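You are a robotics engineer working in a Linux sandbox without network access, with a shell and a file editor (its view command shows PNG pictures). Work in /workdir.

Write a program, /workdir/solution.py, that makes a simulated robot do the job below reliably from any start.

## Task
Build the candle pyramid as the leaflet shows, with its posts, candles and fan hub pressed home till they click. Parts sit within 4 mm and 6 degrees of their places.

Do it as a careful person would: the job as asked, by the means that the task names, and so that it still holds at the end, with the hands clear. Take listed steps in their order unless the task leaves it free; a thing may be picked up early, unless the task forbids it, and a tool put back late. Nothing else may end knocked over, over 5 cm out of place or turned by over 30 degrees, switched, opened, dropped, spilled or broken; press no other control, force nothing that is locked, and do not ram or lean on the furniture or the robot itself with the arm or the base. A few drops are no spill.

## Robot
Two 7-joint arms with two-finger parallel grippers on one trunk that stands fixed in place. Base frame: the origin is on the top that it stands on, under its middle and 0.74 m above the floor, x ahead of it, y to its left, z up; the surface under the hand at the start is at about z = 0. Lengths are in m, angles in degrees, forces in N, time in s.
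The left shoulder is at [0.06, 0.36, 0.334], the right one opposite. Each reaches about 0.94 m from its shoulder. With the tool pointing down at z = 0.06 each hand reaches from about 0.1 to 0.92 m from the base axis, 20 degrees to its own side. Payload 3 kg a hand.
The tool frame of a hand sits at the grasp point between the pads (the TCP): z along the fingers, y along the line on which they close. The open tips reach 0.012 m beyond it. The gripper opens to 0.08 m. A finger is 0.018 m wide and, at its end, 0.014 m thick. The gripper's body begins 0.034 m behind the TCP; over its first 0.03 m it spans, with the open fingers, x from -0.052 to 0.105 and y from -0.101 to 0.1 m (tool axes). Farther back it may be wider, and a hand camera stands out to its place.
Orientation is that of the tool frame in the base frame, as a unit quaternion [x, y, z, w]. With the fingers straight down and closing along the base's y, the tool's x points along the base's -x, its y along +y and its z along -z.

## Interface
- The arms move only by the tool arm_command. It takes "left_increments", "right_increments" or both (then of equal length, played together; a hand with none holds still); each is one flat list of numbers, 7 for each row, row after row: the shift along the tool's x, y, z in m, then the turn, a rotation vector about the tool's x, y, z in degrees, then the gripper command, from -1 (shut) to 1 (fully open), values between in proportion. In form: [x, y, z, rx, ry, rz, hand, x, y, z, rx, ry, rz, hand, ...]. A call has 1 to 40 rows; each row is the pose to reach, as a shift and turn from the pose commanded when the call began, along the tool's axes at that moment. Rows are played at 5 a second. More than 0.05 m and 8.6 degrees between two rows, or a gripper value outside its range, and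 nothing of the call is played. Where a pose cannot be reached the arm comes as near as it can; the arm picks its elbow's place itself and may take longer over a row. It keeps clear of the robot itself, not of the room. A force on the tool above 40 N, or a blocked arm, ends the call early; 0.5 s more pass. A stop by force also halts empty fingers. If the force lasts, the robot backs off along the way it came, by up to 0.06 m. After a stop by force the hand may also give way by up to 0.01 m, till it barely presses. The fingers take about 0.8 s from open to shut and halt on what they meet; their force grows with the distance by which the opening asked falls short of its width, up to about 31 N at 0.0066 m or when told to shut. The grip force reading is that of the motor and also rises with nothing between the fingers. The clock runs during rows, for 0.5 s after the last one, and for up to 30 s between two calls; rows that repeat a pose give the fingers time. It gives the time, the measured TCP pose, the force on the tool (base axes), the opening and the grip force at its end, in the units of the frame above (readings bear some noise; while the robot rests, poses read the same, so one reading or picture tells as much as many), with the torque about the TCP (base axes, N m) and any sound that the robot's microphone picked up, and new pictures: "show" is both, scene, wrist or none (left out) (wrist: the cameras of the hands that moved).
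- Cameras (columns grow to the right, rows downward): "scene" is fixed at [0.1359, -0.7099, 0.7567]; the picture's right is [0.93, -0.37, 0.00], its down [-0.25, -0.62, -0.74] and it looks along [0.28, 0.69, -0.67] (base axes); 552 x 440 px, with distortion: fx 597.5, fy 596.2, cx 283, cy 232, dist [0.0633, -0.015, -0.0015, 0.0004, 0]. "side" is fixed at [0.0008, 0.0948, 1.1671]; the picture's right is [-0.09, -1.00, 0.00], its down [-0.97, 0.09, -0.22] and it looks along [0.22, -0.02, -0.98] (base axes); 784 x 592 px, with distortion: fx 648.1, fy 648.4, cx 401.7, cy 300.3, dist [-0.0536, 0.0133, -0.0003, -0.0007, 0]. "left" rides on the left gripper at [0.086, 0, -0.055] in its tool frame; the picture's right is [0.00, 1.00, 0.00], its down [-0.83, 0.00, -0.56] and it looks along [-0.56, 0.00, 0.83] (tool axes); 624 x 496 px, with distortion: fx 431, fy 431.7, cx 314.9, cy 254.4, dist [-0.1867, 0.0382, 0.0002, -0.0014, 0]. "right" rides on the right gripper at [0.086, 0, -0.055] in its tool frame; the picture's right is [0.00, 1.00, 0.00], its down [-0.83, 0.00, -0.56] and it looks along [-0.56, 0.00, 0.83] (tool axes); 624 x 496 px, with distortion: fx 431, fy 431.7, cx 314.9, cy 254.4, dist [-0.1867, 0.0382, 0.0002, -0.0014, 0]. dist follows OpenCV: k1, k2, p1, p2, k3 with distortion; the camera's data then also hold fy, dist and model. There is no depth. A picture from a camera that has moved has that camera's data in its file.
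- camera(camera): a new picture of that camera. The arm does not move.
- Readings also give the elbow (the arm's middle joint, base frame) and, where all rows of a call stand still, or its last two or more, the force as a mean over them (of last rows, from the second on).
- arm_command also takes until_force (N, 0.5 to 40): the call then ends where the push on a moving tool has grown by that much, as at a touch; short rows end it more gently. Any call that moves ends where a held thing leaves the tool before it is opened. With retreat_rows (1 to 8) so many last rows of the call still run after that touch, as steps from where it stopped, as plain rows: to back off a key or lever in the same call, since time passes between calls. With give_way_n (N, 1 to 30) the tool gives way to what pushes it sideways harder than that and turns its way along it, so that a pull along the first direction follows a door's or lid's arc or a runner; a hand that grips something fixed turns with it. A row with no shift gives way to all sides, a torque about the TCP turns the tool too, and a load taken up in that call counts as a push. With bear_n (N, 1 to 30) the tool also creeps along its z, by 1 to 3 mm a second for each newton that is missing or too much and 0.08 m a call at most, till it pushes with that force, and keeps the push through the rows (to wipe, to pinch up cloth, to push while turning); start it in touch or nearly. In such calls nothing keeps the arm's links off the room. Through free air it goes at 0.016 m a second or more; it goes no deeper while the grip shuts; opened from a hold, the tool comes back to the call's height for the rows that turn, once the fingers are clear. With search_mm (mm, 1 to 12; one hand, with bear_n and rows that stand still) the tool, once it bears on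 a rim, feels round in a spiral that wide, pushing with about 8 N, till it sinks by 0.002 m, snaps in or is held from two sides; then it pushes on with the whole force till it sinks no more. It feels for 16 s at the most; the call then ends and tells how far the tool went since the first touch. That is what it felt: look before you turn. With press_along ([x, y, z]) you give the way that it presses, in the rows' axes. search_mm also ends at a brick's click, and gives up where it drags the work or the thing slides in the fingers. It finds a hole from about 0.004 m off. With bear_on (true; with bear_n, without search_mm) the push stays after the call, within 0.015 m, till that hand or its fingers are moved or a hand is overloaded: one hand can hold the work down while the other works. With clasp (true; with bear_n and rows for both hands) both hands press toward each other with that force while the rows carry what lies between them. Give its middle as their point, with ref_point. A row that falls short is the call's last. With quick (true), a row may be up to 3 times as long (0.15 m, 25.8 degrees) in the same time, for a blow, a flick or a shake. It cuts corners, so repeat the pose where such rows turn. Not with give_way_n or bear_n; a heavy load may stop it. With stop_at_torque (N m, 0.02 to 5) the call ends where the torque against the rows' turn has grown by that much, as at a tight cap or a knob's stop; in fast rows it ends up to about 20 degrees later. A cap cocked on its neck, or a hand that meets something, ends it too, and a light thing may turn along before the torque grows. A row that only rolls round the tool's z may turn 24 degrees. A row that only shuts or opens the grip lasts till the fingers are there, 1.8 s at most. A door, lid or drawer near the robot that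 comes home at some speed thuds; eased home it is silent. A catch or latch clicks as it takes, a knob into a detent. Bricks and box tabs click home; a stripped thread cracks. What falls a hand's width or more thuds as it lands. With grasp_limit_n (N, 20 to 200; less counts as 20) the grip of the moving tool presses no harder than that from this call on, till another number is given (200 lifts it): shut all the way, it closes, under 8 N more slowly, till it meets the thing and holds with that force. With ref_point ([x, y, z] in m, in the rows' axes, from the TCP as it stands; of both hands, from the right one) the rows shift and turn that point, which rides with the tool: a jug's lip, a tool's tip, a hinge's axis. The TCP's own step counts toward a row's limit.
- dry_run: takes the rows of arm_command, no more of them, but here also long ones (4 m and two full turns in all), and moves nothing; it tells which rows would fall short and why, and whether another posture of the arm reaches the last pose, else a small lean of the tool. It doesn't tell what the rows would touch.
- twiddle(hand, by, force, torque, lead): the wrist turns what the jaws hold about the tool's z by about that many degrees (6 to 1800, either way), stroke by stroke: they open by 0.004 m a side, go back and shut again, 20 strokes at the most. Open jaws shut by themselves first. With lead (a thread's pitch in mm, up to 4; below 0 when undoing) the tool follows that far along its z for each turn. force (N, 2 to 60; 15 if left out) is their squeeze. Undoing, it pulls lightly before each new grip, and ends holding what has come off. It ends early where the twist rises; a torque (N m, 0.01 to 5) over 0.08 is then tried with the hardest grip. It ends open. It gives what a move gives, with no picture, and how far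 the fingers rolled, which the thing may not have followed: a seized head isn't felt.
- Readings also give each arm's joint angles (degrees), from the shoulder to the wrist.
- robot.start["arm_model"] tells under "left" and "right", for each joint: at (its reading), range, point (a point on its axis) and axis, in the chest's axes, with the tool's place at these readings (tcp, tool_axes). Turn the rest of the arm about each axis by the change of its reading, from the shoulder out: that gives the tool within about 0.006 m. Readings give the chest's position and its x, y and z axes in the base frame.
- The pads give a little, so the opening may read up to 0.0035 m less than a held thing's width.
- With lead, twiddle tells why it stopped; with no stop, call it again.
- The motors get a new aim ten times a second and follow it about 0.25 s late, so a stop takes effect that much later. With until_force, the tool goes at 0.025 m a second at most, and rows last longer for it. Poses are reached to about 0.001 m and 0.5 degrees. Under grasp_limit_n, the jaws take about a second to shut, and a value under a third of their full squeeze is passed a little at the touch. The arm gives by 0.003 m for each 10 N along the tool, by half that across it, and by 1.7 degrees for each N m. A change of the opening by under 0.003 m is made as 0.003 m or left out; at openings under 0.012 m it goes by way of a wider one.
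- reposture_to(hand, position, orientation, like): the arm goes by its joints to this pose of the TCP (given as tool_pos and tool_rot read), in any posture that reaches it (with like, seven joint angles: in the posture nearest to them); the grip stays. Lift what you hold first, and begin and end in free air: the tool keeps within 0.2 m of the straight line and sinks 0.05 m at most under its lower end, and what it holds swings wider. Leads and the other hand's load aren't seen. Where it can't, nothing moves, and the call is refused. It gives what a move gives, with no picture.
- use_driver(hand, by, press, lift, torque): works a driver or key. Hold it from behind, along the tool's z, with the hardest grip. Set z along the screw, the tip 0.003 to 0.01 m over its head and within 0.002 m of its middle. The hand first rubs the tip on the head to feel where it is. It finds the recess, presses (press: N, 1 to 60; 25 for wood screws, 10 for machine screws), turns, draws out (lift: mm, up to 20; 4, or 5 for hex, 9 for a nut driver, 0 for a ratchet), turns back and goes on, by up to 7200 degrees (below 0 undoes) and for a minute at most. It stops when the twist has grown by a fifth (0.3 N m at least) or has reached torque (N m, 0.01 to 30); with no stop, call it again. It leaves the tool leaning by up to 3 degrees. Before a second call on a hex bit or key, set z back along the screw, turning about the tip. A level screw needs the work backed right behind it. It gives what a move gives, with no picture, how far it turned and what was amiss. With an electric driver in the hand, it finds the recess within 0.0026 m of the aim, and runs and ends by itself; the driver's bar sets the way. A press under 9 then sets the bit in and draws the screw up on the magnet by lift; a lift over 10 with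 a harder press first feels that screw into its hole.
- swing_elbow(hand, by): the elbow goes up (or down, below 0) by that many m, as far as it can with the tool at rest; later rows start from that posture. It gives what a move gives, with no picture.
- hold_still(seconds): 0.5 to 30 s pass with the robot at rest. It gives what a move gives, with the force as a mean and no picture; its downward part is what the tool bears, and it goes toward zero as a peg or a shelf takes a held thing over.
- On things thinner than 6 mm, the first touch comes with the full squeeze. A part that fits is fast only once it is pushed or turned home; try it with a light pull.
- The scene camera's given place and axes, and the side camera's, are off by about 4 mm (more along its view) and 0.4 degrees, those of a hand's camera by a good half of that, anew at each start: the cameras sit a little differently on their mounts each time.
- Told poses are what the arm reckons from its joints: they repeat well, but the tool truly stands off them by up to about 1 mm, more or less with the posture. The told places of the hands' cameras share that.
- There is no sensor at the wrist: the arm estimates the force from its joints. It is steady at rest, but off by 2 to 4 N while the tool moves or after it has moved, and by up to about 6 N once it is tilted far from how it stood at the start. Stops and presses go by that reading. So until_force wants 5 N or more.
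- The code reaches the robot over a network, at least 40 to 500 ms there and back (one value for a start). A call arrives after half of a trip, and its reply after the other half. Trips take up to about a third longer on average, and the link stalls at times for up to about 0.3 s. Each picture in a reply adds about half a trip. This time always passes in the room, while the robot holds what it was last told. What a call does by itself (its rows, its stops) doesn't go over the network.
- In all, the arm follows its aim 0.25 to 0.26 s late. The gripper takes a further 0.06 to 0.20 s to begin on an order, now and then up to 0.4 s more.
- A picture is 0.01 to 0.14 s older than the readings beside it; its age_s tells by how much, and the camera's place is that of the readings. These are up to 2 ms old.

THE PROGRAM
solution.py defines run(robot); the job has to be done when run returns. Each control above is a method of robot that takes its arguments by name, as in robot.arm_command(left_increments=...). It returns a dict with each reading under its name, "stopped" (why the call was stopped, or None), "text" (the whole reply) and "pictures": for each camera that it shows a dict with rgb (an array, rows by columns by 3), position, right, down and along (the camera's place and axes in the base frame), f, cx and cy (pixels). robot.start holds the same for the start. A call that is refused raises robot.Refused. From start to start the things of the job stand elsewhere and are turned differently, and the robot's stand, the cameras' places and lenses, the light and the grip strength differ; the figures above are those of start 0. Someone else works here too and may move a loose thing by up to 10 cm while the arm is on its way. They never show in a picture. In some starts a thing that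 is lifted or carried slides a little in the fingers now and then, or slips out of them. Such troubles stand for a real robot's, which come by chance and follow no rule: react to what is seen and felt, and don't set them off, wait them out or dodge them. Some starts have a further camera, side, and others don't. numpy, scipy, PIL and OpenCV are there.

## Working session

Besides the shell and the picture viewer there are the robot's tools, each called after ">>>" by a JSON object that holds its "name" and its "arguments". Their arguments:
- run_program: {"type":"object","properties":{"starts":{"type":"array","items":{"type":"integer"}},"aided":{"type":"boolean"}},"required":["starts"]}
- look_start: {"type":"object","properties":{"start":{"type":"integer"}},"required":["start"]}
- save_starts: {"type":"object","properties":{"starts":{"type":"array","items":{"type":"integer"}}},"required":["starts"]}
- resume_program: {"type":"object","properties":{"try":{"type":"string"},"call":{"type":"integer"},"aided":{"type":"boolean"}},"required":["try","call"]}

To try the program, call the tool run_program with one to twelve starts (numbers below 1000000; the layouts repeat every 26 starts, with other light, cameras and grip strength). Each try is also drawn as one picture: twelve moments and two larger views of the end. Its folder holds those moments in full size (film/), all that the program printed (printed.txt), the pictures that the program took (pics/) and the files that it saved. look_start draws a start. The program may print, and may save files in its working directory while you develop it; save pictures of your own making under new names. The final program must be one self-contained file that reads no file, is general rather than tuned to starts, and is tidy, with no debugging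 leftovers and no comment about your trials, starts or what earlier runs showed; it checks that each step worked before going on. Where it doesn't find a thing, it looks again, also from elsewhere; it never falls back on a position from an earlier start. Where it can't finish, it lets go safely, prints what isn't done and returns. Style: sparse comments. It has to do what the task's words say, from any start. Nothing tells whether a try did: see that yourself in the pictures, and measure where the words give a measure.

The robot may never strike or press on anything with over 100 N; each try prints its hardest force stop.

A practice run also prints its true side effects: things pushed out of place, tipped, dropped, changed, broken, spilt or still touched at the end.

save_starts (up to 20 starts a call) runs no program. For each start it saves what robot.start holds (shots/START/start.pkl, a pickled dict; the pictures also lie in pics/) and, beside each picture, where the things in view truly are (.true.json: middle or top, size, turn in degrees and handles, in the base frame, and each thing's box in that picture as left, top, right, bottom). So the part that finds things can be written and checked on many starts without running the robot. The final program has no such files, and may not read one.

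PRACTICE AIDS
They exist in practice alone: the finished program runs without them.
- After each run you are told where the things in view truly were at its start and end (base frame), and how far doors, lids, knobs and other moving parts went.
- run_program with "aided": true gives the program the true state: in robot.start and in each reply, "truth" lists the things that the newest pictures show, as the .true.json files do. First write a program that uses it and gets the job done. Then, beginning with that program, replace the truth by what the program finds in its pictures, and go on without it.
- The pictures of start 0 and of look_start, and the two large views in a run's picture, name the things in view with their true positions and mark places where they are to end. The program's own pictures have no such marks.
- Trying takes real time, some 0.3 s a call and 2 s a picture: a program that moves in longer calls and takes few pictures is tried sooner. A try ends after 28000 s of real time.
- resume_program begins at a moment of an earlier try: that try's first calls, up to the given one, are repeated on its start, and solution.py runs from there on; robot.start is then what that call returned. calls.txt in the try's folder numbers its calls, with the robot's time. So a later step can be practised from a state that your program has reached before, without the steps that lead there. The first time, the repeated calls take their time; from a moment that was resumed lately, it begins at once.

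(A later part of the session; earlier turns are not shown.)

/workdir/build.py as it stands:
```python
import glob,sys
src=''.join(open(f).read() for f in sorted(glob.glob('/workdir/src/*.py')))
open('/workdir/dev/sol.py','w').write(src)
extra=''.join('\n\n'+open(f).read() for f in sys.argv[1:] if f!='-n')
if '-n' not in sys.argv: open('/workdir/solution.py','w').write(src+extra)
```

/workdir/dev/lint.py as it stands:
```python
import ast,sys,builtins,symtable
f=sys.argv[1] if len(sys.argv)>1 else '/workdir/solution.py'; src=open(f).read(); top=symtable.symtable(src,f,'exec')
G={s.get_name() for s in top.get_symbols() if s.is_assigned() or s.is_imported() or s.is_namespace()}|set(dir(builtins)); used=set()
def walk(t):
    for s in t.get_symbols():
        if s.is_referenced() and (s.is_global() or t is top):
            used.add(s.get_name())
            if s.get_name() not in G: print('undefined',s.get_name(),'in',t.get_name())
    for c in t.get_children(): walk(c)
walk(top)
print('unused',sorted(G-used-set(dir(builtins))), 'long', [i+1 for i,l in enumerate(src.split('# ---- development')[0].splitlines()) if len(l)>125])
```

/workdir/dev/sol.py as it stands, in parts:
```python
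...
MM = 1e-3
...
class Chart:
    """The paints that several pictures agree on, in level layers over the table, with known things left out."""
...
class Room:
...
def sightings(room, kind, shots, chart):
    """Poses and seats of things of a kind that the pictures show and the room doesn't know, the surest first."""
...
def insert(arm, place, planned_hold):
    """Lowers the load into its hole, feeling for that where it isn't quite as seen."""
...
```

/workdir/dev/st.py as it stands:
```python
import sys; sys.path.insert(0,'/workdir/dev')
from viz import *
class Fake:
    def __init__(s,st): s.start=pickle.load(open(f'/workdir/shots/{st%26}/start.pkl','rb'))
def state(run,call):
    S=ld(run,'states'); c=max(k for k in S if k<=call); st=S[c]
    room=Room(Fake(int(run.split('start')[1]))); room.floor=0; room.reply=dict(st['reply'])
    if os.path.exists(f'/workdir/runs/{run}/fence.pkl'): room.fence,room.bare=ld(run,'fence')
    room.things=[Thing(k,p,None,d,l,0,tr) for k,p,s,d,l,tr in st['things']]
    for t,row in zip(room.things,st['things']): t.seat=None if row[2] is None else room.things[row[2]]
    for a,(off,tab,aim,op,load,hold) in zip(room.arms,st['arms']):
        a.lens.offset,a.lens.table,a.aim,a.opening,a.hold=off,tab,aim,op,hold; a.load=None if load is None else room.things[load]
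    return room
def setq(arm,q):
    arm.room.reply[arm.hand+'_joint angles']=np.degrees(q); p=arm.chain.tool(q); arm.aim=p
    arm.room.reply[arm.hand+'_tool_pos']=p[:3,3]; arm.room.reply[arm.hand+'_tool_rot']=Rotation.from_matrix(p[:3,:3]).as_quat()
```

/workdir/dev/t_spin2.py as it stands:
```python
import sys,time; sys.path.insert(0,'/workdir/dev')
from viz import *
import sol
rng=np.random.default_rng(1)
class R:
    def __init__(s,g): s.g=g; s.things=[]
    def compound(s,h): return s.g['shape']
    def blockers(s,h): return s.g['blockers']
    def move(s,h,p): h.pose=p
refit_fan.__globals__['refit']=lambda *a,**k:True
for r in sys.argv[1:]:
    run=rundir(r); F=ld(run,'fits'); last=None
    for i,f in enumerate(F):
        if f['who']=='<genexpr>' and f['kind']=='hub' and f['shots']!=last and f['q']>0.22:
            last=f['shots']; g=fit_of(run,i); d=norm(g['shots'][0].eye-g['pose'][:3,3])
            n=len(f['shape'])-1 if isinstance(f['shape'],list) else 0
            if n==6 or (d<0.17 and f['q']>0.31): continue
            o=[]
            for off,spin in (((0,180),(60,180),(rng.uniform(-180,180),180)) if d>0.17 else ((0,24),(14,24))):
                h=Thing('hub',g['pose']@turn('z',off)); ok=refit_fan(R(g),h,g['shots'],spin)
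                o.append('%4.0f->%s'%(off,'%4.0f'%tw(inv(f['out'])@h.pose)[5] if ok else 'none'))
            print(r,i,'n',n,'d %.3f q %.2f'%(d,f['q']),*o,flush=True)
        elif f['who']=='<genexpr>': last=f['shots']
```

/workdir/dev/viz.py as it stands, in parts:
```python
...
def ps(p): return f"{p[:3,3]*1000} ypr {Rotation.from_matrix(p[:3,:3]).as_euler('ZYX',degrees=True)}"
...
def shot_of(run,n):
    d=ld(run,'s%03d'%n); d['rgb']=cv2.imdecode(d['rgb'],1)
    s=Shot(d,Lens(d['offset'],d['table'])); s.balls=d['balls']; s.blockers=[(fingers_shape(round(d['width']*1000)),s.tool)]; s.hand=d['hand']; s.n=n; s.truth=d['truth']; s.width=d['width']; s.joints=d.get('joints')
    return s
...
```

```bash
cd /workdir && cat dev/sol.py; cat > dev/t_base2.py <<'E'
import sys; sys.path.insert(0,'/workdir/dev')
from st import *
for run in sys.argv[1:]:
    st=int(run.split('start')[1]); room=Room(Fake(st)); t=time.time()
    log=open(f'/workdir/runs/{run}/log.txt').read().split('\n')
    cal=[i for i,l in enumerate(log) if ' calibrate ' in l]
    n=max(int(l.split()[3]) for l in log[:cal[1]] if ' snap ' in l)+1
    shots=[shot_of(run,k) for k in range(n)]
    L={}
    for k in range(n,n+8):
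        x=shot_of(run,k); L.setdefault(x.hand,x.lens)
    for x in shots: x.lens=L[x.hand]
    chart=Chart(shots,[],4*MM)
    got=list(sightings(room,'base',shots,chart))
    print(run,n,[ps(p) for p,_ in got[:2]],'%.1f s'%(time.time()-t),'| earlier:',log[cal[3]][:110],flush=True)
E
(timeout 100 python dev/t_base2.py 037_start246 037_start245 037_start280 > /tmp/a.txt 2>&1 &) ; sed -e 's/((0,180),(60,180),(rng.uniform(-180,180),180)) if d>0.17 else ((0,24),(14,24))/((0,d>0.24),(60,True)) if d>0.24 else ((0,False),)/' -e "s/f\['who'\]=='<genexpr>'/f['who']=='<genexpr>'/" dev/t_spin2.py > dev/t_spin3.py; ls -d runs/036* runs/034*; timeout 60 python dev/t_spin3.py 036_start243 036_start241 2>&1 | tail -40; cat /tmp/a.txt
```

```text
"""Builds the candle pyramid: turntable, posts, bridge, candles, hub and vanes, in the leaflet's order."""
import contextlib
import heapq
import itertools
from dataclasses import dataclass, field
from functools import cached_property, lru_cache

import cv2
import numpy as np
from scipy import ndimage
from scipy.optimize import linear_sum_assignment
from scipy.spatial import ConvexHull, cKDTree
from scipy.spatial.transform import Rotation

MM = 1e-3
HANDS = ("left", "right")
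UP = np.array([0.0, 0.0, 1.0])


class Setback(Exception):
    """A step did not work out; it may be tried again."""


# ---------------------------------------------------------------- rigid motions

def shift(x=0.0, y=0.0, z=0.0):
    pose = np.eye(4)
    pose[:3, 3] = x, y, z
    return pose


def rigid(rotation, position=(0, 0, 0)):
    pose = shift(*position)
    pose[:3, :3] = rotation
    return pose


def turn(axis, degrees):
    return rigid(Rotation.from_euler(axis, degrees, degrees=True).as_matrix())


def from_twist(twist):
    return rigid(Rotation.from_rotvec(twist[3:]).as_matrix(), twist[:3])


def to_twist(pose):
    return np.r_[pose[:3, 3], Rotation.from_matrix(pose[:3, :3]).as_rotvec()]


def inv(pose):
    return np.linalg.inv(pose)


def apply(pose, points):
    return np.asarray(points) @ pose[:3, :3].T + pose[:3, 3]


def dot(a, b):
    return np.einsum("...i,...i", a, b)


def norm(vectors):
    return np.sqrt(dot(vectors, vectors))


def unit(vectors):
    vectors = np.asarray(vectors, float)
    return vectors / np.maximum(norm(vectors), 1e-12)[..., None]


def apart(a, b):
    """Distance in metres and angle in degrees between two poses."""
    twist = to_twist(inv(a) @ b)
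    return norm(twist[:3]), np.degrees(norm(twist[3:]))


def tilt_of(pose):
    return np.degrees(np.arccos(np.clip(pose[2, 2], -1, 1)))


def bearing(vector):
    return np.degrees(np.arctan2(vector[1], vector[0]))


def righted(pose, pivot=(0, 0, 0)):
    """The pose after the least turn about one of its own points that sets its z upright."""
    axis = unit(np.cross(pose[:3, 2], UP)) * np.radians(tilt_of(pose))
    rotation = Rotation.from_rotvec(axis).as_matrix() @ pose[:3, :3]
    return rigid(rotation, apply(pose, pivot) - rotation @ np.asarray(pivot, float))


# ---------------------------------------------------------------- shapes

def circle(radius, sides, x=0.0, y=0.0, phase=0.0):
    angles = np.radians(phase) + np.arange(sides) * 2 * np.pi / sides
    return np.c_[x + radius * np.cos(angles), y + radius * np.sin(angles)]


def level(outline, z):
    return np.c_[outline, np.full(len(outline), float(z))]


def oblong(x0, x1, y0, y1):
    return np.array([(x0, y0), (x1, y0), (x1, y1), (x0, y1)], float)


class Shape:
    """A body drawn in millimetres: edges for fitting, convex solids for hiding, a skin for clearance."""

    def __init__(self, spacing=1.5, grain=3.0):
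        self.spacing, self.grain = spacing * MM, grain * MM
        self.edge_rows, self.hulls, self.skin_rows = [], [], []

    def edge(self, a, b, normal_a, normal_b, paint):
        count = max(1, round(norm(b - a) / self.spacing))
        for k in range(count):
            point = a + (b - a) * (k + 0.5) / count
            self.edge_rows.append(np.r_[point, (b - a) / count, normal_a, normal_b, PAINTS.index(paint)])

    def cover(self, a, b, c, d, paint):
        along, across = (np.linspace(0, 1, 2 + int(max(norm(p - q), norm(r - s)) / self.grain * 1.5))
                         for p, q, r, s in ((a, b, c, d), (a, d, b, c)))
        s, t = (grid.reshape(-1, 1) for grid in np.meshgrid(along, across))
        self.skin_rows.append(level((a + s * (b - a)) * (1 - t) + (d + s * (c - d)) * t, PAINTS.index(paint)))

    def loft(self, rings, paint):
        rings = np.array(rings) * MM
        closed = np.concatenate([rings[:1] * 0 + rings[0].mean(0), rings, rings[:1] * 0 + rings[-1].mean(0)])
        after = np.roll(closed, -1, axis=1)
        normals = unit(np.cross(after[1:] - closed[:-1], closed[1:] - after[:-1]))
        for i, j in np.ndindex(normals.shape[:2]):
            self.cover(closed[i, j], after[i, j], after[i + 1, j], closed[i + 1, j], paint)
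            if i > 0:
                self.edge(closed[i, j], after[i, j], normals[i - 1, j], normals[i, j], paint)
            if 0 < i < len(normals) - 1 and normals[i, j - 1] @ normals[i, j] < 0.9999:
                self.edge(closed[i, j], closed[i + 1, j], normals[i, j - 1], normals[i, j], paint)
        for low, high in zip(rings, rings[1:]):
            if norm(low.mean(0) - high.mean(0)) > 1e-6:
                self.hulls.append(np.r_[low, high])
        return self

    def lathe(self, profile, paint, sides=20, x=0.0, y=0.0):
        return self.loft([level(circle(r, sides, x, y), z) for r, z in profile], paint)

    def prism(self, outline, z0, z1, paint, pose=np.eye(4)):
        return self.loft([apply(pose, level(outline, z)) for z in (z0, z1)], paint)

    def mark(self, outline, z, paint):
        """A patch of another colour on an upward face, such as the mouth of a hole."""
        ring = level(outline, z) * MM
        self.skin_rows.append(level(0.75 * ring + 0.25 * ring.mean(0), PAINTS.index(paint)))
        for a, b in zip(ring, np.roll(ring, -1, axis=0)):
            self.edge(a, b, UP, unit(np.cross(b - a, UP)) * 1e-3 - UP, paint)
        return self

    def join(self, other, pose):
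        rows, turned = np.array(other.edge_rows), pose[:3, :3].T
        self.edge_rows += list(np.c_[apply(pose, rows[:, :3]), rows[:, 3:12] @ np.kron(np.eye(3), turned), rows[:, 12]])
        self.hulls += [apply(pose, hull) for hull in other.hulls]
        return self

    @cached_property
    def edges(self):
        rows = np.array(self.edge_rows)
        return rows[:, 0:3], rows[:, 3:6], rows[:, 6:9], rows[:, 9:12], rows[:, 12].astype(int)

    @cached_property
    def planes(self):
        solids = [np.unique(ConvexHull(points).equations.round(6), axis=0) for points in self.hulls]
        return np.vstack(solids), np.cumsum([0] + [len(solid) for solid in solids[:-1]])

    @cached_property
    def corners(self):
        return np.vstack(self.hulls)

    @cached_property
    def middle(self):
        return (self.corners.min(0) + self.corners.max(0)) / 2

    @cached_property
    def radius(self):
        return norm(self.corners - self.middle).max()

    @cached_property
    def skin(self):
        points = np.r_[self.corners, np.vstack(self.skin_rows)[:, :3]]
        return points[np.unique(np.floor(points / self.grain), axis=0, return_index=True)[1]]

    @cached_property
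    def painted(self):
        """Points of the skin that have a telling colour, as x, y, z and paint; small patches are well represented."""
        rows = np.vstack(self.skin_rows)
        rows = rows[rows[:, 3] < PAINTS.index("table")]
        rows = rows[np.unique(np.floor(rows / self.grain), axis=0, return_index=True)[1]]
        share = np.bincount(rows[:, 3].astype(int))[rows[:, 3].astype(int)] ** -0.6
        return rows[np.argsort(np.random.default_rng(0).exponential(size=len(rows)) / share)]

    def hides(self, eye, points, swell):
        """Which lines of sight from the eye to the points pass through the body, grown by swell."""
        hidden = shaded(np.r_[self.middle, self.radius + swell][None], eye, points)
        if hidden.any():
            planes, starts = self.planes
            slope = (points[hidden] - eye) @ planes[:, :3].T + 1e-12
            passage = (swell - planes[:, :3] @ eye - planes[:, 3]) / slope
            enter = np.maximum.reduceat(np.where(slope < 0, passage, 0), starts, axis=1)
            leave = np.minimum.reduceat(np.where(slope > 0, passage, 1), starts, axis=1)
            hidden[hidden] = (np.maximum(enter, 0) < np.minimum(leave, 1)).any(1)
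        return hidden


# log(red / green) and log(green / blue) of each material less those of the table, and their spreads
COLOURS = {"pine": (0.135, 0.21, 0.04, 0.07), "walnut": (0.265, 0.1, 0.055, 0.065), "red": (0.64, -0.08, 0.2, 0.09),
           "green": (-0.42, 0.1, 0.16, 0.14), "white": (-0.025, -0.1, 0.018, 0.035), "brass": (0.1, 0.56, 0.08, 0.13),
           "table": (0, 0, 0.015, 0.022), "shade": (0.04, 0.075, 0.018, 0.03), "floor": (0.025, -0.055, 0.013, 0.025)}
PAINTS = (*COLOURS, "dark", "any")
POST_HOLES = circle(60, 3, phase=90)
CANDLE_HOLES = circle(82, 3, phase=30)
HUB_HEIGHT = 0.1895
HUB_SLOTS = [turn("z", 60 * k) @ shift(23 * MM, 0, 18 * MM) for k in range(6)]
HOLDER_SLOTS = [turn("z", side) @ shift(18 * MM, y * MM, 24 * MM) for side in (90, -90) for y in (-70, 0, 70)]
STORES = {"post": ("rack", [shift(x, 0, 0.01) for x in (-0.05, 0, 0.05)]), "vane": ("holder", HOLDER_SLOTS),
          "candle": ("rack", [shift(x, -0.05, 0.01) for x in (-0.05, 0, 0.05)]),
          "turntable": ("rack", [shift(0, 0.08, 0.004)])}


def base_shape():
    shape = Shape(2.5, 6).lathe([(100.6, 0), (101.7, 3.5), (101.7, 18.3), (100.9, 20.7), (99.5, 22)], "walnut", 80)
    for x, y in POST_HOLES:
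        shape.mark(circle(5, 24, x, y), 22, "dark")
    for x, y in CANDLE_HOLES:
        shape.mark(circle(8.3, 32, x, y), 22.4, "dark").mark(circle(16.1, 48, x, y), 22.4, "brass")
    return shape.mark(circle(4.3, 16), 22.3, "dark").mark(circle(8, 24), 22.3, "any")


def turntable_shape():
    shape = Shape().lathe([(2.2, 0), (3, 1), (3, 22)], "any", 12).lathe([(44, 22), (44, 26)], "white", 64)
    shape.lathe([(6.5, 26), (6.5, 124)], "walnut", 16).lathe([(2.9, 124), (2.9, 198.5), (2, 200)], "any", 12)
    for x, y in circle(28, 3):
        shape.lathe([(11.5, 32), (1.5, 86)], "green", 12, x, y)
    return shape


def post_shape():
    return Shape().lathe([(2.8, 0), (4, 1.2), (4, 12), (7.9, 12), (7.9, 24.5), (5.4, 28), (7.8, 34), (6.5, 42.5),
                          (6.5, 107.5), (7.8, 115), (5.4, 120), (7.9, 125), (7.9, 137), (3, 137), (3, 147.3),
                          (1.8, 148.8)], "pine", 16)


def candle_shape():
    return Shape().lathe([(5.8, 0), (7, 1.5), (7, 68.5), (2, 78)], "red", 16).lathe([(0.8, 78), (0.8, 82.5)], "any", 6)


def bridge_shape():
    shape = Shape().prism(circle(17, 12), 8, 22, "walnut").mark(circle(3.8, 20), 20.3, "dark")
    arm = np.array([(0, -12), (65.5, -9.7), (70.5, -6), (70.5, 6), (65.5, 9.7), (0, 12)])
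    for x, y in POST_HOLES:
        shape.prism(arm, 0, 8, "walnut", turn("z", bearing((x, y)))).mark(circle(3.5, 16, x, y), 6.8, "any")
    return shape


def hub_shape():
    shape = Shape().prism(circle(35.8, 6, phase=30), 0, 18, "red")
    for k in range(6):
        shape.mark(apply(turn("z", 60 * k), level(oblong(19.9, 26.1, -3.1, 3.1), 0))[:, :2], 17.1, "dark")
    return shape.lathe([(7, 18), (7, 37.7), (3.2, 42), (4.9, 47), (1.1, 54)], "any", 16)


def vane_shape():
    shape = Shape(1.0, 2).prism(oblong(-5, 9.9, -6, 6), 0, 15, "pine")
    shape.prism(oblong(-2.9, 2.9, -2.9, 2.9), -11.5, 0, "pine")
    angles = np.radians(np.linspace(0, 103, 7))
    half = np.r_[np.c_[80 + 12 * np.cos(angles), 11.5 + 12 * np.sin(angles)], [(9.9, 5.4)]]
    shape.spacing = 2 * MM
    return shape.prism(np.r_[half[::-1] * (1, -1), half], -1.3, 1.3, "pine", shift(z=8) @ turn("x", 30))


def rack_shape():
    return Shape(4, 6).prism(oblong(-74, 74, -74, 124), 0, 22, "pine").mark(circle(3.6, 16, 0, 80), 22, "dark")


def holder_shape():
    shape = Shape(3, 4).prism(oblong(-95, 95, -28, 28), 0, 24, "pine")
    for slot in HOLDER_SLOTS:
        shape.mark(oblong(-2.9, 2.9, -2.9, 2.9) + slot[:2, 3] / MM, 24, "dark")
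    return shape


def leaflet_shape():
    return Shape(8, 10).loft([level(oblong(-212, 212, y, y + 2), z) for y, z in ((0, 3), (150, 260))], "white")


def mast_shape():
    shape = Shape(50, 8).lathe([(50, 0), (50, 80)], "any").prism(oblong(-110, 75, -24, 24), 80, 110, "any")
    return shape.loft([level(circle(23, 12, x), z) for x, z in ((0, 110), (-165, 900))], "any")


SHAPES = {"base": base_shape(), "turntable": turntable_shape(), "post": post_shape(), "candle": candle_shape(),
          "bridge": bridge_shape(), "hub": hub_shape(), "vane": vane_shape(), "rack": rack_shape(),
          "holder": holder_shape(), "leaflet": leaflet_shape(), "mast": mast_shape()}
# the hand as the robot keeps it clear of itself, in balls (x, y, z, radius), and the room that it leaves round them
PALM = np.array([(0, y, -0.08, 0.055) for y in (-0.07, 0, 0.07)] + [(0.085, 0, -0.066, 0.035)])
BERTH = 0.02
# points of the hand, and how far the robot keeps each from the middle of either arm's column
GUARDED = np.array([(0, -79, -54, 123), (0, 79, -54, 123), (84, 0, -63, 116), (0, 0, 5, 120), (-5, 0, -61, 146)]) * MM


def hand_boxes(opening):
    """The hand's half on the tool's +y side as boxes (x0, x1, y0, y1, z0, z1) in millimetres, the finger first."""
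    gap = opening / 2 / MM
    return np.array([(-8.8, 8.8, gap, gap + 14.5, -23, 11.5), (-10.5, 10.5, gap + 4, gap + 30, -34, -23),
                     (-21, 21, -101, 101, -110, -34), (-52, -20, -17, 17, -82, -43), (73, 113, -22, 22, -85, -46),
                     (20, 90, -12, 12, -102, -64), (-47, 47, -88, 88, -160, -108)])


@lru_cache(maxsize=None)
def fingers_shape(millimetres):
    shape = Shape(50, 4)
    for (x0, x1, y0, y1, z0, z1), side in itertools.product(hand_boxes(millimetres * MM)[:2], (0, 180)):
        shape.loft([apply(turn("z", side), level(oblong(x0 - k, x1 + k, y0, y1 + 8 * k), z))
                    for z, k in ((z0, 2), (z1, 0))], "any")
    return shape


# ---------------------------------------------------------------- pictures

MOUNT = rigid(np.c_[(0, 1, 0), unit((-0.8269, 0, -0.5623)), unit((-0.5623, 0, 0.8269))], (0.0857, 0, -0.0543))


@dataclass
class Lens:
    """What is learnt about one camera: how it sits on its mount and how it renders the table's colour."""
    offset: np.ndarray = field(default_factory=lambda: np.eye(4))
    table: np.ndarray = None

    def learn_table(self, shots):
        tones = np.vstack([shot.tones[:360:4, ::4].reshape(-1, 3) for shot in shots])
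        tones = tones[tones[:, 0] > np.percentile(tones[:, 0], 30)]
        counts, a, b = np.histogram2d(*tones[:, 1:].T, 100, [(-0.3, 0.5), (-0.2, 0.6)])
        i, j = np.unravel_index(ndimage.gaussian_filter(counts, (2, 4)).argmax(), counts.shape)
        self.table = np.median(tones[norm(tones[:, 1:] - (a[i], b[j])) < 0.05], axis=0).astype(np.float32)


class Shot:
    def __init__(self, picture, lens):
        self.rgb, self.lens = picture["rgb"], lens
        axes = np.c_[picture["right"], picture["down"], picture["along"]]
        self.told = rigid(Rotation.from_matrix(axes).as_matrix(), picture["position"])
        self.tool = self.told @ inv(MOUNT)
        self.focal = np.array([picture["f"], picture.get("fy", picture["f"])])
        self.centre = np.array([picture["cx"], picture["cy"]])
        self.dist = np.array(picture.get("dist", np.zeros(5)), float)
        self.size = np.array(self.rgb.shape[1::-1])
        self.blockers, self.balls = [], np.zeros((0, 4))

    @property
    def pose(self):
< truncated lines 357-1786 >
... shot, others)[3].sum()


def glance(arm, thing):
    shot = arm.look_at(thing.middle, 0.14 + 1.7 * thing.shape.radius, thing=thing)
    return [shot] if shot else []


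def levelled(pose, height):
    return shift(z=height - pose[2, 3]) @ righted(pose)


def refit_fan(room, hub, shots, whole):
    """Fits the hub. Other turns of it are tried where the pictures show it whole, or where the known turn doesn't fit."""
    shape, blockers, start = room.compound(hub), room.blockers(hub), levelled(hub.pose, HUB_HEIGHT)
    for step, least in ((60, 0.3) if whole else (360, 0.22), (12, 0.22)):
        fits = [fit(shape, start @ turn("z", yaw), shots, leeway(1.5, 0.7, 0.3, 4), shift(*start[:3, 3]), (24, 8), blockers)
                for yaw in range(0, 360, step)]
        best = max(fits, key=lambda found: (found.quality > 0.2, found.evidence + 30 * (apart(found.pose, start)[1] < 30)))
        if best.quality > least:
            room.move(hub, best.pose)
            refit(room, hub, shots, leeway(1.5, 0.7, 0.3, 3), [levelled(hub.pose, HUB_HEIGHT)], (8,), 0.35, alone=True)
            return True
    return False


def check_seat(room, seat, shots, whole=False):
    """Measures where a seat stands; for the hub, which spins freely, also how it is turned."""
    stand = next(thing for thing in room.things if thing.seat is None and seat.rides_on(thing))
    if seat.kind == "hub":
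        found = refit_fan(room, seat, shots, whole)
    else:
        found = refit(room, stand, shots, leeway(2.5, 0.7, 0.1, 1.5), [levelled(stand.pose, 0)])
    if not found:
        raise stand.missed()


def check_fitted(room, thing, shots):
    """Makes sure that a part is seen standing in its place."""
    check_seat(room, thing.seat, shots)
    nominal = thing.pose
    if not refit(room, thing, shots, leeway(0.5, 1, 1, 2), least=0.25) or not seated(thing):
        raise thing.missed("is not in its place")
    if thing.kind == "turntable":  # it leans in its bearing until the bridge sets it upright
        thing.pose = nominal


def review(room):
    """Looks at the finished fan, whose vanes only rest in their holes."""
    hub = room.the("hub")
    shots = views_of(room, hub.middle, 0.3, hub)
    for vane in room.all("vane"):
        check_fitted(room, vane, shots)


# ---------------------------------------------------------------- taking and fitting parts

def seize(arm, thing, grasp):
    """Closes the fingers on a part from just in front of it, gently at first."""
    tool, approach = thing.pose @ grasp.offered, arm.aim
    arm.glide(tool @ shift(z=-0.035), tool, speed=0.025, until_force=10)
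    if apart(arm.measured, tool)[0] > 0.003:
        touched = arm.room.reply["stopped"]
        arm.glide(approach)
        if touched:
            raise thing.missed("was not reached, as the hand met something")
        thing.tried += [tool] * 3
        raise Setback(f"the {arm.hand} arm fell short of the {thing.kind}")
    arm.grip(grasp.width - MM)
    if not (MM if grasp.rough else grasp.width - 0.004) < arm.grip(0) < grasp.width + 0.004:
        if arm.width > MM:
            arm.grip(min(arm.width + 0.008, WIDE))
        arm.glide(approach)
        raise thing.missed("was missed by the fingers")
    arm.load, arm.hold, arm.anchor, thing.lost = thing, inv(grasp.shut), inv(grasp.shut), False


def take(thing, choice):
    arm, grasp = choice.arm, choice.grasp
    thing.tried.append(thing.pose @ grasp.offered)
    if not arm.other.load:
        arm.other.park()
    arm.grip(grasp.opening)
    arm.travel(thing.pose @ grasp.offered @ shift(z=-APPROACH), choice.joints)
    check_there(arm.room, thing, arm.snap())
    seize(arm, thing, grasp)
    arm.errand, arm.failures, top = choice, 0, arm.aim[2, 3] + LIFT
    if thing.seat:
        (wobble_out if thing.kind == "vane" else draw_out)(arm, thing)
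    if arm.other.load:
        let_go(arm.other, APPROACH, 0)
    else:
        arm.rise_to(top)
    check_hold(arm, arm.snap())


def hand_over(giver):
    """Holds the load out and has the other hand take it by the pad by which it is fitted."""
    thing, hold = giver.load, giver.hold
    giver.failures += 1
    giver.other.park()
    options = (choice for choice in takeovers(giver.other, thing, giver.errand.places)
               if hands_clear(giver.hold, giver.width, choice.grasp))
    for choice in itertools.islice(options, 6):
        if meeting := plan_meeting(giver, choice.grasp):
            pose, joints, choice.joints = meeting
            giver.travel(pose, joints)
            check_hold(giver, giver.snap())
            if has_slid(giver, hold):
                raise Setback(f"the {thing.kind} slid in the fingers")
            return take(thing, choice)
    raise Setback(f"the other hand can't take the {thing.kind} over")


def draw_out(arm, thing):
    """Draws a part straight out of its hole."""
    upright = righted(thing.pose) @ inv(arm.hold)
    thing.seat = None
    arm.glide(upright, shift(z=(PARTS[thing.kind].depth + 3) * MM) @ upright, speed=0.01)


def wobble_out(arm, vane):
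    """Eases a vane out of its square hole, in which it wedges readily, and sees that the holder stays behind."""
    seat, stand, start = vane.seat, vane.seat.pose, arm.measured
    vane.seat = None
    for wobble in (3, 4, 5):
        check_hold(arm, arm.snap())
        peg = righted(vane.pose) @ shift(z=-0.005)
        way = [turn("XY", (wobble * np.cos(k), wobble * np.sin(k) - 1)) @ shift(z=0.0003 * k) for k in range(36)]
        arm.glide(*[peg @ step @ shift(z=0.005) @ inv(arm.hold) for step in (*way, shift(z=0.02))], speed=0.03)
        carried = arm.measured @ inv(start) @ stand
        refit(arm.room, seat, [arm.snap()], leeway(2, 3, 3, 1.5), [stand, shift(z=0.01) @ stand, carried], least=0.25)
        if seat.pose[2, 3] < stand[2, 3] + 0.007:
            return
        arm.glide(start, speed=0.012, until_force=9)
        arm.room.move(seat, stand)
    let_go(arm)
    vane.seat = seat
    raise Setback(f"the vane sticks in the {seat.kind}")


def over(arm, place, height):
    """The tool pose that has the load so high over its place."""
    return shift(z=height) @ place.pose @ inv(arm.hold)


def offset_from(arm, place):
    return (arm.measured @ arm.hold - place.pose)[:3, 3]


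def check_place(room, place, shots, whole=False):
    before = place.pose
    check_seat(room, place.seat, shots, whole)
    if np.greater(apart(before, place.pose), (0.012, 15)).any():
        raise Setback(f"the {place.seat.kind} has moved")


def sight(arm, place, planned_hold):
    """Measures the load and its seat in one picture; tells whether that shows the seat well."""
    shot = arm.snap()
    check_hold(arm, shot)
    if has_slid(arm, planned_hold) or place.seat and not arm.hold_seen:
        raise Setback(f"the {arm.load.kind} slid in the fingers")
    extent = extent_in(shot, arm.room, place.seat) if place.seat else 0
    if extent > 18:
        check_place(arm.room, place, [shot])
    return extent > 18


def likeliest_hole(touches):
    """How far a hole is off where it is seen, judged by the spots at which a part came to rest on its bevelled rim."""
    spots = np.array(list(itertools.product(np.arange(-4.5, 4.6, 0.25), repeat=2)))
    odds = (1 + dot(spots, spots) / 4) ** -2
    if touches:
        touches = np.array(touches) / MM
        gaps = norm(spots[:, None] - touches[:, :2])
        rim = touches[:, 2] - np.minimum(gaps, 2)
        odds *= ((1 - np.exp(-gaps ** 4)) / (0.7 + (rim - rim.mean(1, keepdims=True)) ** 2)).prod(1)
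    return spots[odds.argmax()] * MM


def insert(arm, place, planned_hold):
    """Lowers the load into its hole, feeling for that where it isn't quite as seen."""
    kind, touches = arm.load.kind, []
    home = 0.006 if PARTS[kind].clicks else 0.0025
    for attempt in range(11):
        if not arm.glide(over(arm, place, place.depth + 0.007), speed=0.025, until_force=12):
            raise Setback(f"the {kind} met something on its way down")
        sight(arm, place, planned_hold)
        arm.clicked, aside = False, shift(*likeliest_hole(touches))
        way = [aside @ over(arm, place, height) for height in np.linspace(place.depth + 0.005, -0.001, 4)]
        arm.glide(*way, speed=0.01, until_force=9 if attempt else 7)
        offset = offset_from(arm, place)
        if home < offset[2] < 0.008:
            arm.glide(way[-1], speed=0.006, until_force=12)
        if offset_from(arm, place)[2] < home + 0.002:
            return
        touches += [offset] * int(offset[2] < place.depth + 0.004)
        arm.rise_to(way[0][2, 3], speed=0.03)
    raise Setback(f"the {kind} did not go in")


def press_home(arm):
    for force in (18, 26, 34):
        if not arm.clicked and arm.glide(shift(z=-0.005 - 0.0005 * force) @ arm.aim, speed=0.008, until_force=force):
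            arm.rise_to(arm.measured[2, 3])
    return arm.clicked


def let_go(arm, back=0.025, up=0.045):
    thing, arm.load = arm.load, None
    arm.grip(arm.width + (0.004 if thing.kind == "vane" and thing.done else 0.008))
    clear = arm.aim @ shift(z=-back)
    arm.glide(clear, shift(z=up) @ clear, speed=0.05)


def put(arm, choice):
    thing, hold, place, room = arm.load, arm.hold, choice.place, arm.room
    thing.tried.append(over(arm, place, 0))
    arm.failures += 1
    arm.other.park()
    arm.travel(over(arm, place, place.hover), choice.joints)
    seen = sight(arm, place, hold)
    if place.seat and (not seen or place.seat.kind == "hub" and arm.failures > 1):
        check_place(room, place, glance(arm, place.seat), whole=True)
        arm.travel(over(arm, place, place.hover), choice.joints)
    top = arm.aim[2, 3]
    try:
        arm.glide(over(arm, place, place.hover))
        if place.seat:
            insert(arm, place, hold)
        else:
            arm.glide(over(arm, place, -0.002), speed=0.02, until_force=8)
    except Setback:
        arm.rise_to(top)
        raise
    thing.done = place.final_for(thing) and (not PARTS[thing.kind].clicks or press_home(arm))
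    let_go(arm)
    if place.seat:
        thing.pose, thing.seat, shot = place.pose, place.seat, arm.snap()
        check_fitted(room, thing, [shot] + (glance(arm, place.seat) if extent_in(shot, room, place.seat) < 18 else []))


def deliver(arm):
    """Takes the load where it was meant to go; failing that, to another of its places or to a spare one."""
    thing, errand, planner = arm.load, arm.errand, Planner(arm, arm.load)
    if arm.failures >= 4 or errand.grasp.rough:
        return lay_down(arm)
    if not errand.place:
        return hand_over(arm)
    others = final_places(arm.room, thing.kind) if errand.place.final_for(thing) else []
    goals = [errand.places, others, spare_places(arm.room, thing)][min(arm.failures, 2):]
    choice = min((planner.to_put(arm.hold, places, 2.5 * MM) for places in goals),
                 key=lambda option: max(option.cost, errand.cost + 1.5))
    return put(arm, choice) if choice.arm and arm.hold_seen else lay_down(arm)


def lay_down(arm):
    """Lowers the load onto a free spot of the table just as it is held."""
    thing, pose = arm.load, arm.aim @ arm.hold
    places = table_places(arm.room, thing, pose)
    if arm.failures > 5 and arm.failures % 2 == 0:
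        places = [Place(None, shift(z=-apply(pose, thing.shape.corners)[:, 2].min()) @ pose)]
    for height in (0, 0.005, 0.015, 0.03):
        choice = Planner(arm, thing).to_put(arm.hold, [Place(None, shift(z=height) @ place.slot) for place in places])
        if choice.arm:
            put(arm, choice)
            raise thing.missed("was laid down, since it could not be fitted as it was held")
    arm.failures += 1
    raise Setback(f"there is no room to lay the {thing.kind} down")


def fetch(room, thing, places):
    if thing.seat is None and not inspect(room, thing):
        raise thing.missed()
    choice = plan_fetch(room, thing, places)
    if not choice.arm:
        thing.tried.append(np.eye(4))
        raise Setback(f"no grasp takes the {thing.kind} to its place")
    take(thing, choice)


# ---------------------------------------------------------------- the job

PATIENCE = 50  # steps in a row without a part fitted, after which the job is given up


def still_to_do(room):
    counts = {kind: WANTED[kind] - sum(thing.done and not thing.lost for thing in room.all(kind)) for kind in PARTS}
    return [kind for kind, count in counts.items() for _ in range(count)]


def advance(room, kind):
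    laden = [arm for arm in room.arms if arm.load]
    lost = [thing for thing in room.things if thing.lost and (thing.kind == kind or thing.kind not in PARTS)
            and not any(arm.load is thing for arm in laden)]
    if lost:
        find_again(room, lost[0])
    elif laden:
        deliver(laden[0])
    elif kind == "turntable" and (thing := hemmed_in(room)):
        fetch(room, thing, [])
    else:
        fetch(room, *next_pair(room, kind))
    if not still_to_do(room):
        review(room)


def build(room):
    steps, fewest = 0, np.inf
    while (todo := still_to_do(room)) and steps < PATIENCE and all(thing.searches < 3 for thing in room.things):
        steps, fewest = (steps + 1) * (len(todo) >= fewest), min(fewest, len(todo))
        attempt(advance, room, todo[0])


def attempt(step, *arguments):
    try:
        step(*arguments)
    except Setback as setback:
        print(f"Setback: {setback}.")
        return False
    return True


def run(robot):
    room = Room(robot)
    if attempt(survey, room):
        build(room)
    for arm in room.arms * 4:
        attempt(lay_down if arm.load else Arm.park, arm)
    todo = still_to_do(room)
    print(f"Not fitted: {', '.join(todo)}." if todo else "The pyramid is built.")
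runs/034_start235
runs/034_start250
runs/034_start254
runs/034_start255
runs/034_start258
runs/034_start281
runs/034_start307
runs/036_start237
runs/036_start241
runs/036_start243
036_start243 97 n 0 d 0.197 q 0.75    0->   0
036_start243 102 n 1 d 0.195 q 0.63    0->   0
036_start243 111 n 1 d 0.197 q 0.66    0->  -0
036_start243 116 n 2 d 0.195 q 0.56    0->   0
036_start243 123 n 2 d 0.240 q 0.64    0->   0
036_start243 128 n 3 d 0.192 q 0.49    0->   0
036_start243 135 n 3 d 0.240 q 0.60    0->   0
036_start243 140 n 4 d 0.195 q 0.45    0->   0
036_start243 147 n 4 d 0.239 q 0.56    0->  -0
036_start243 152 n 5 d 0.190 q 0.42    0->  -0
036_start241 87 n 0 d 0.194 q 0.75    0->  -0
036_start241 92 n 1 d 0.193 q 0.65    0->   0
036_start241 99 n 1 d 0.199 q 0.49    0->   0
036_start241 135 n 1 d 0.200 q 0.58    0->  -0
036_start241 143 n 2 d 0.198 q 0.59    0->  -0
036_start241 152 n 2 d 0.196 q 0.42    0->  -0
036_start241 157 n 3 d 0.194 q 0.43    0->   0
036_start241 164 n 3 d 0.173 q 0.51    0->  -0
036_start241 172 n 4 d 0.170 q 0.49    0->  -0
036_start241 189 n 4 d 0.104 q 0.28    0->  -0
036_start241 192 n 4 d 0.104 q 0.26    0->  -0
036_start241 205 n 4 d 0.104 q 0.29    0->   0
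036_start241 214 n 5 d 0.239 q 0.55    0->  -0
```

```bash
sleep 5; cat /tmp/a.txt; pgrep -f t_base2
```

```text
6178
6180
```

```bash
for i in $(seq 40); do pgrep -f 'dev/t_base2' >/dev/null || break; sleep 1; [ -s /tmp/a.txt ] && break; done; cat /tmp/a.txt
```

```text
037_start246 13 ['[290.81 489.83  -0.05] ypr [-147.76    0.07   -0.02]'] 27.0 s | earlier:  147.0 c54 calibrate q0.39 [30. 43. 44. 41. 37. 40. 37. 38.] [290.8 489.9  -0.4] [75.4 -0.  -0. ] lens [-2.77,
```

```bash
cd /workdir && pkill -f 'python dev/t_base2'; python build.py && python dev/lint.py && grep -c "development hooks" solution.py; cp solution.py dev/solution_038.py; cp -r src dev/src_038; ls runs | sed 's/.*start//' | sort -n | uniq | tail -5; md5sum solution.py
```

```text
unused ['run'] long []
0
280
281
284
307
333
cc34f17a07342b5c5df1954e3e3be51d  solution.py
```

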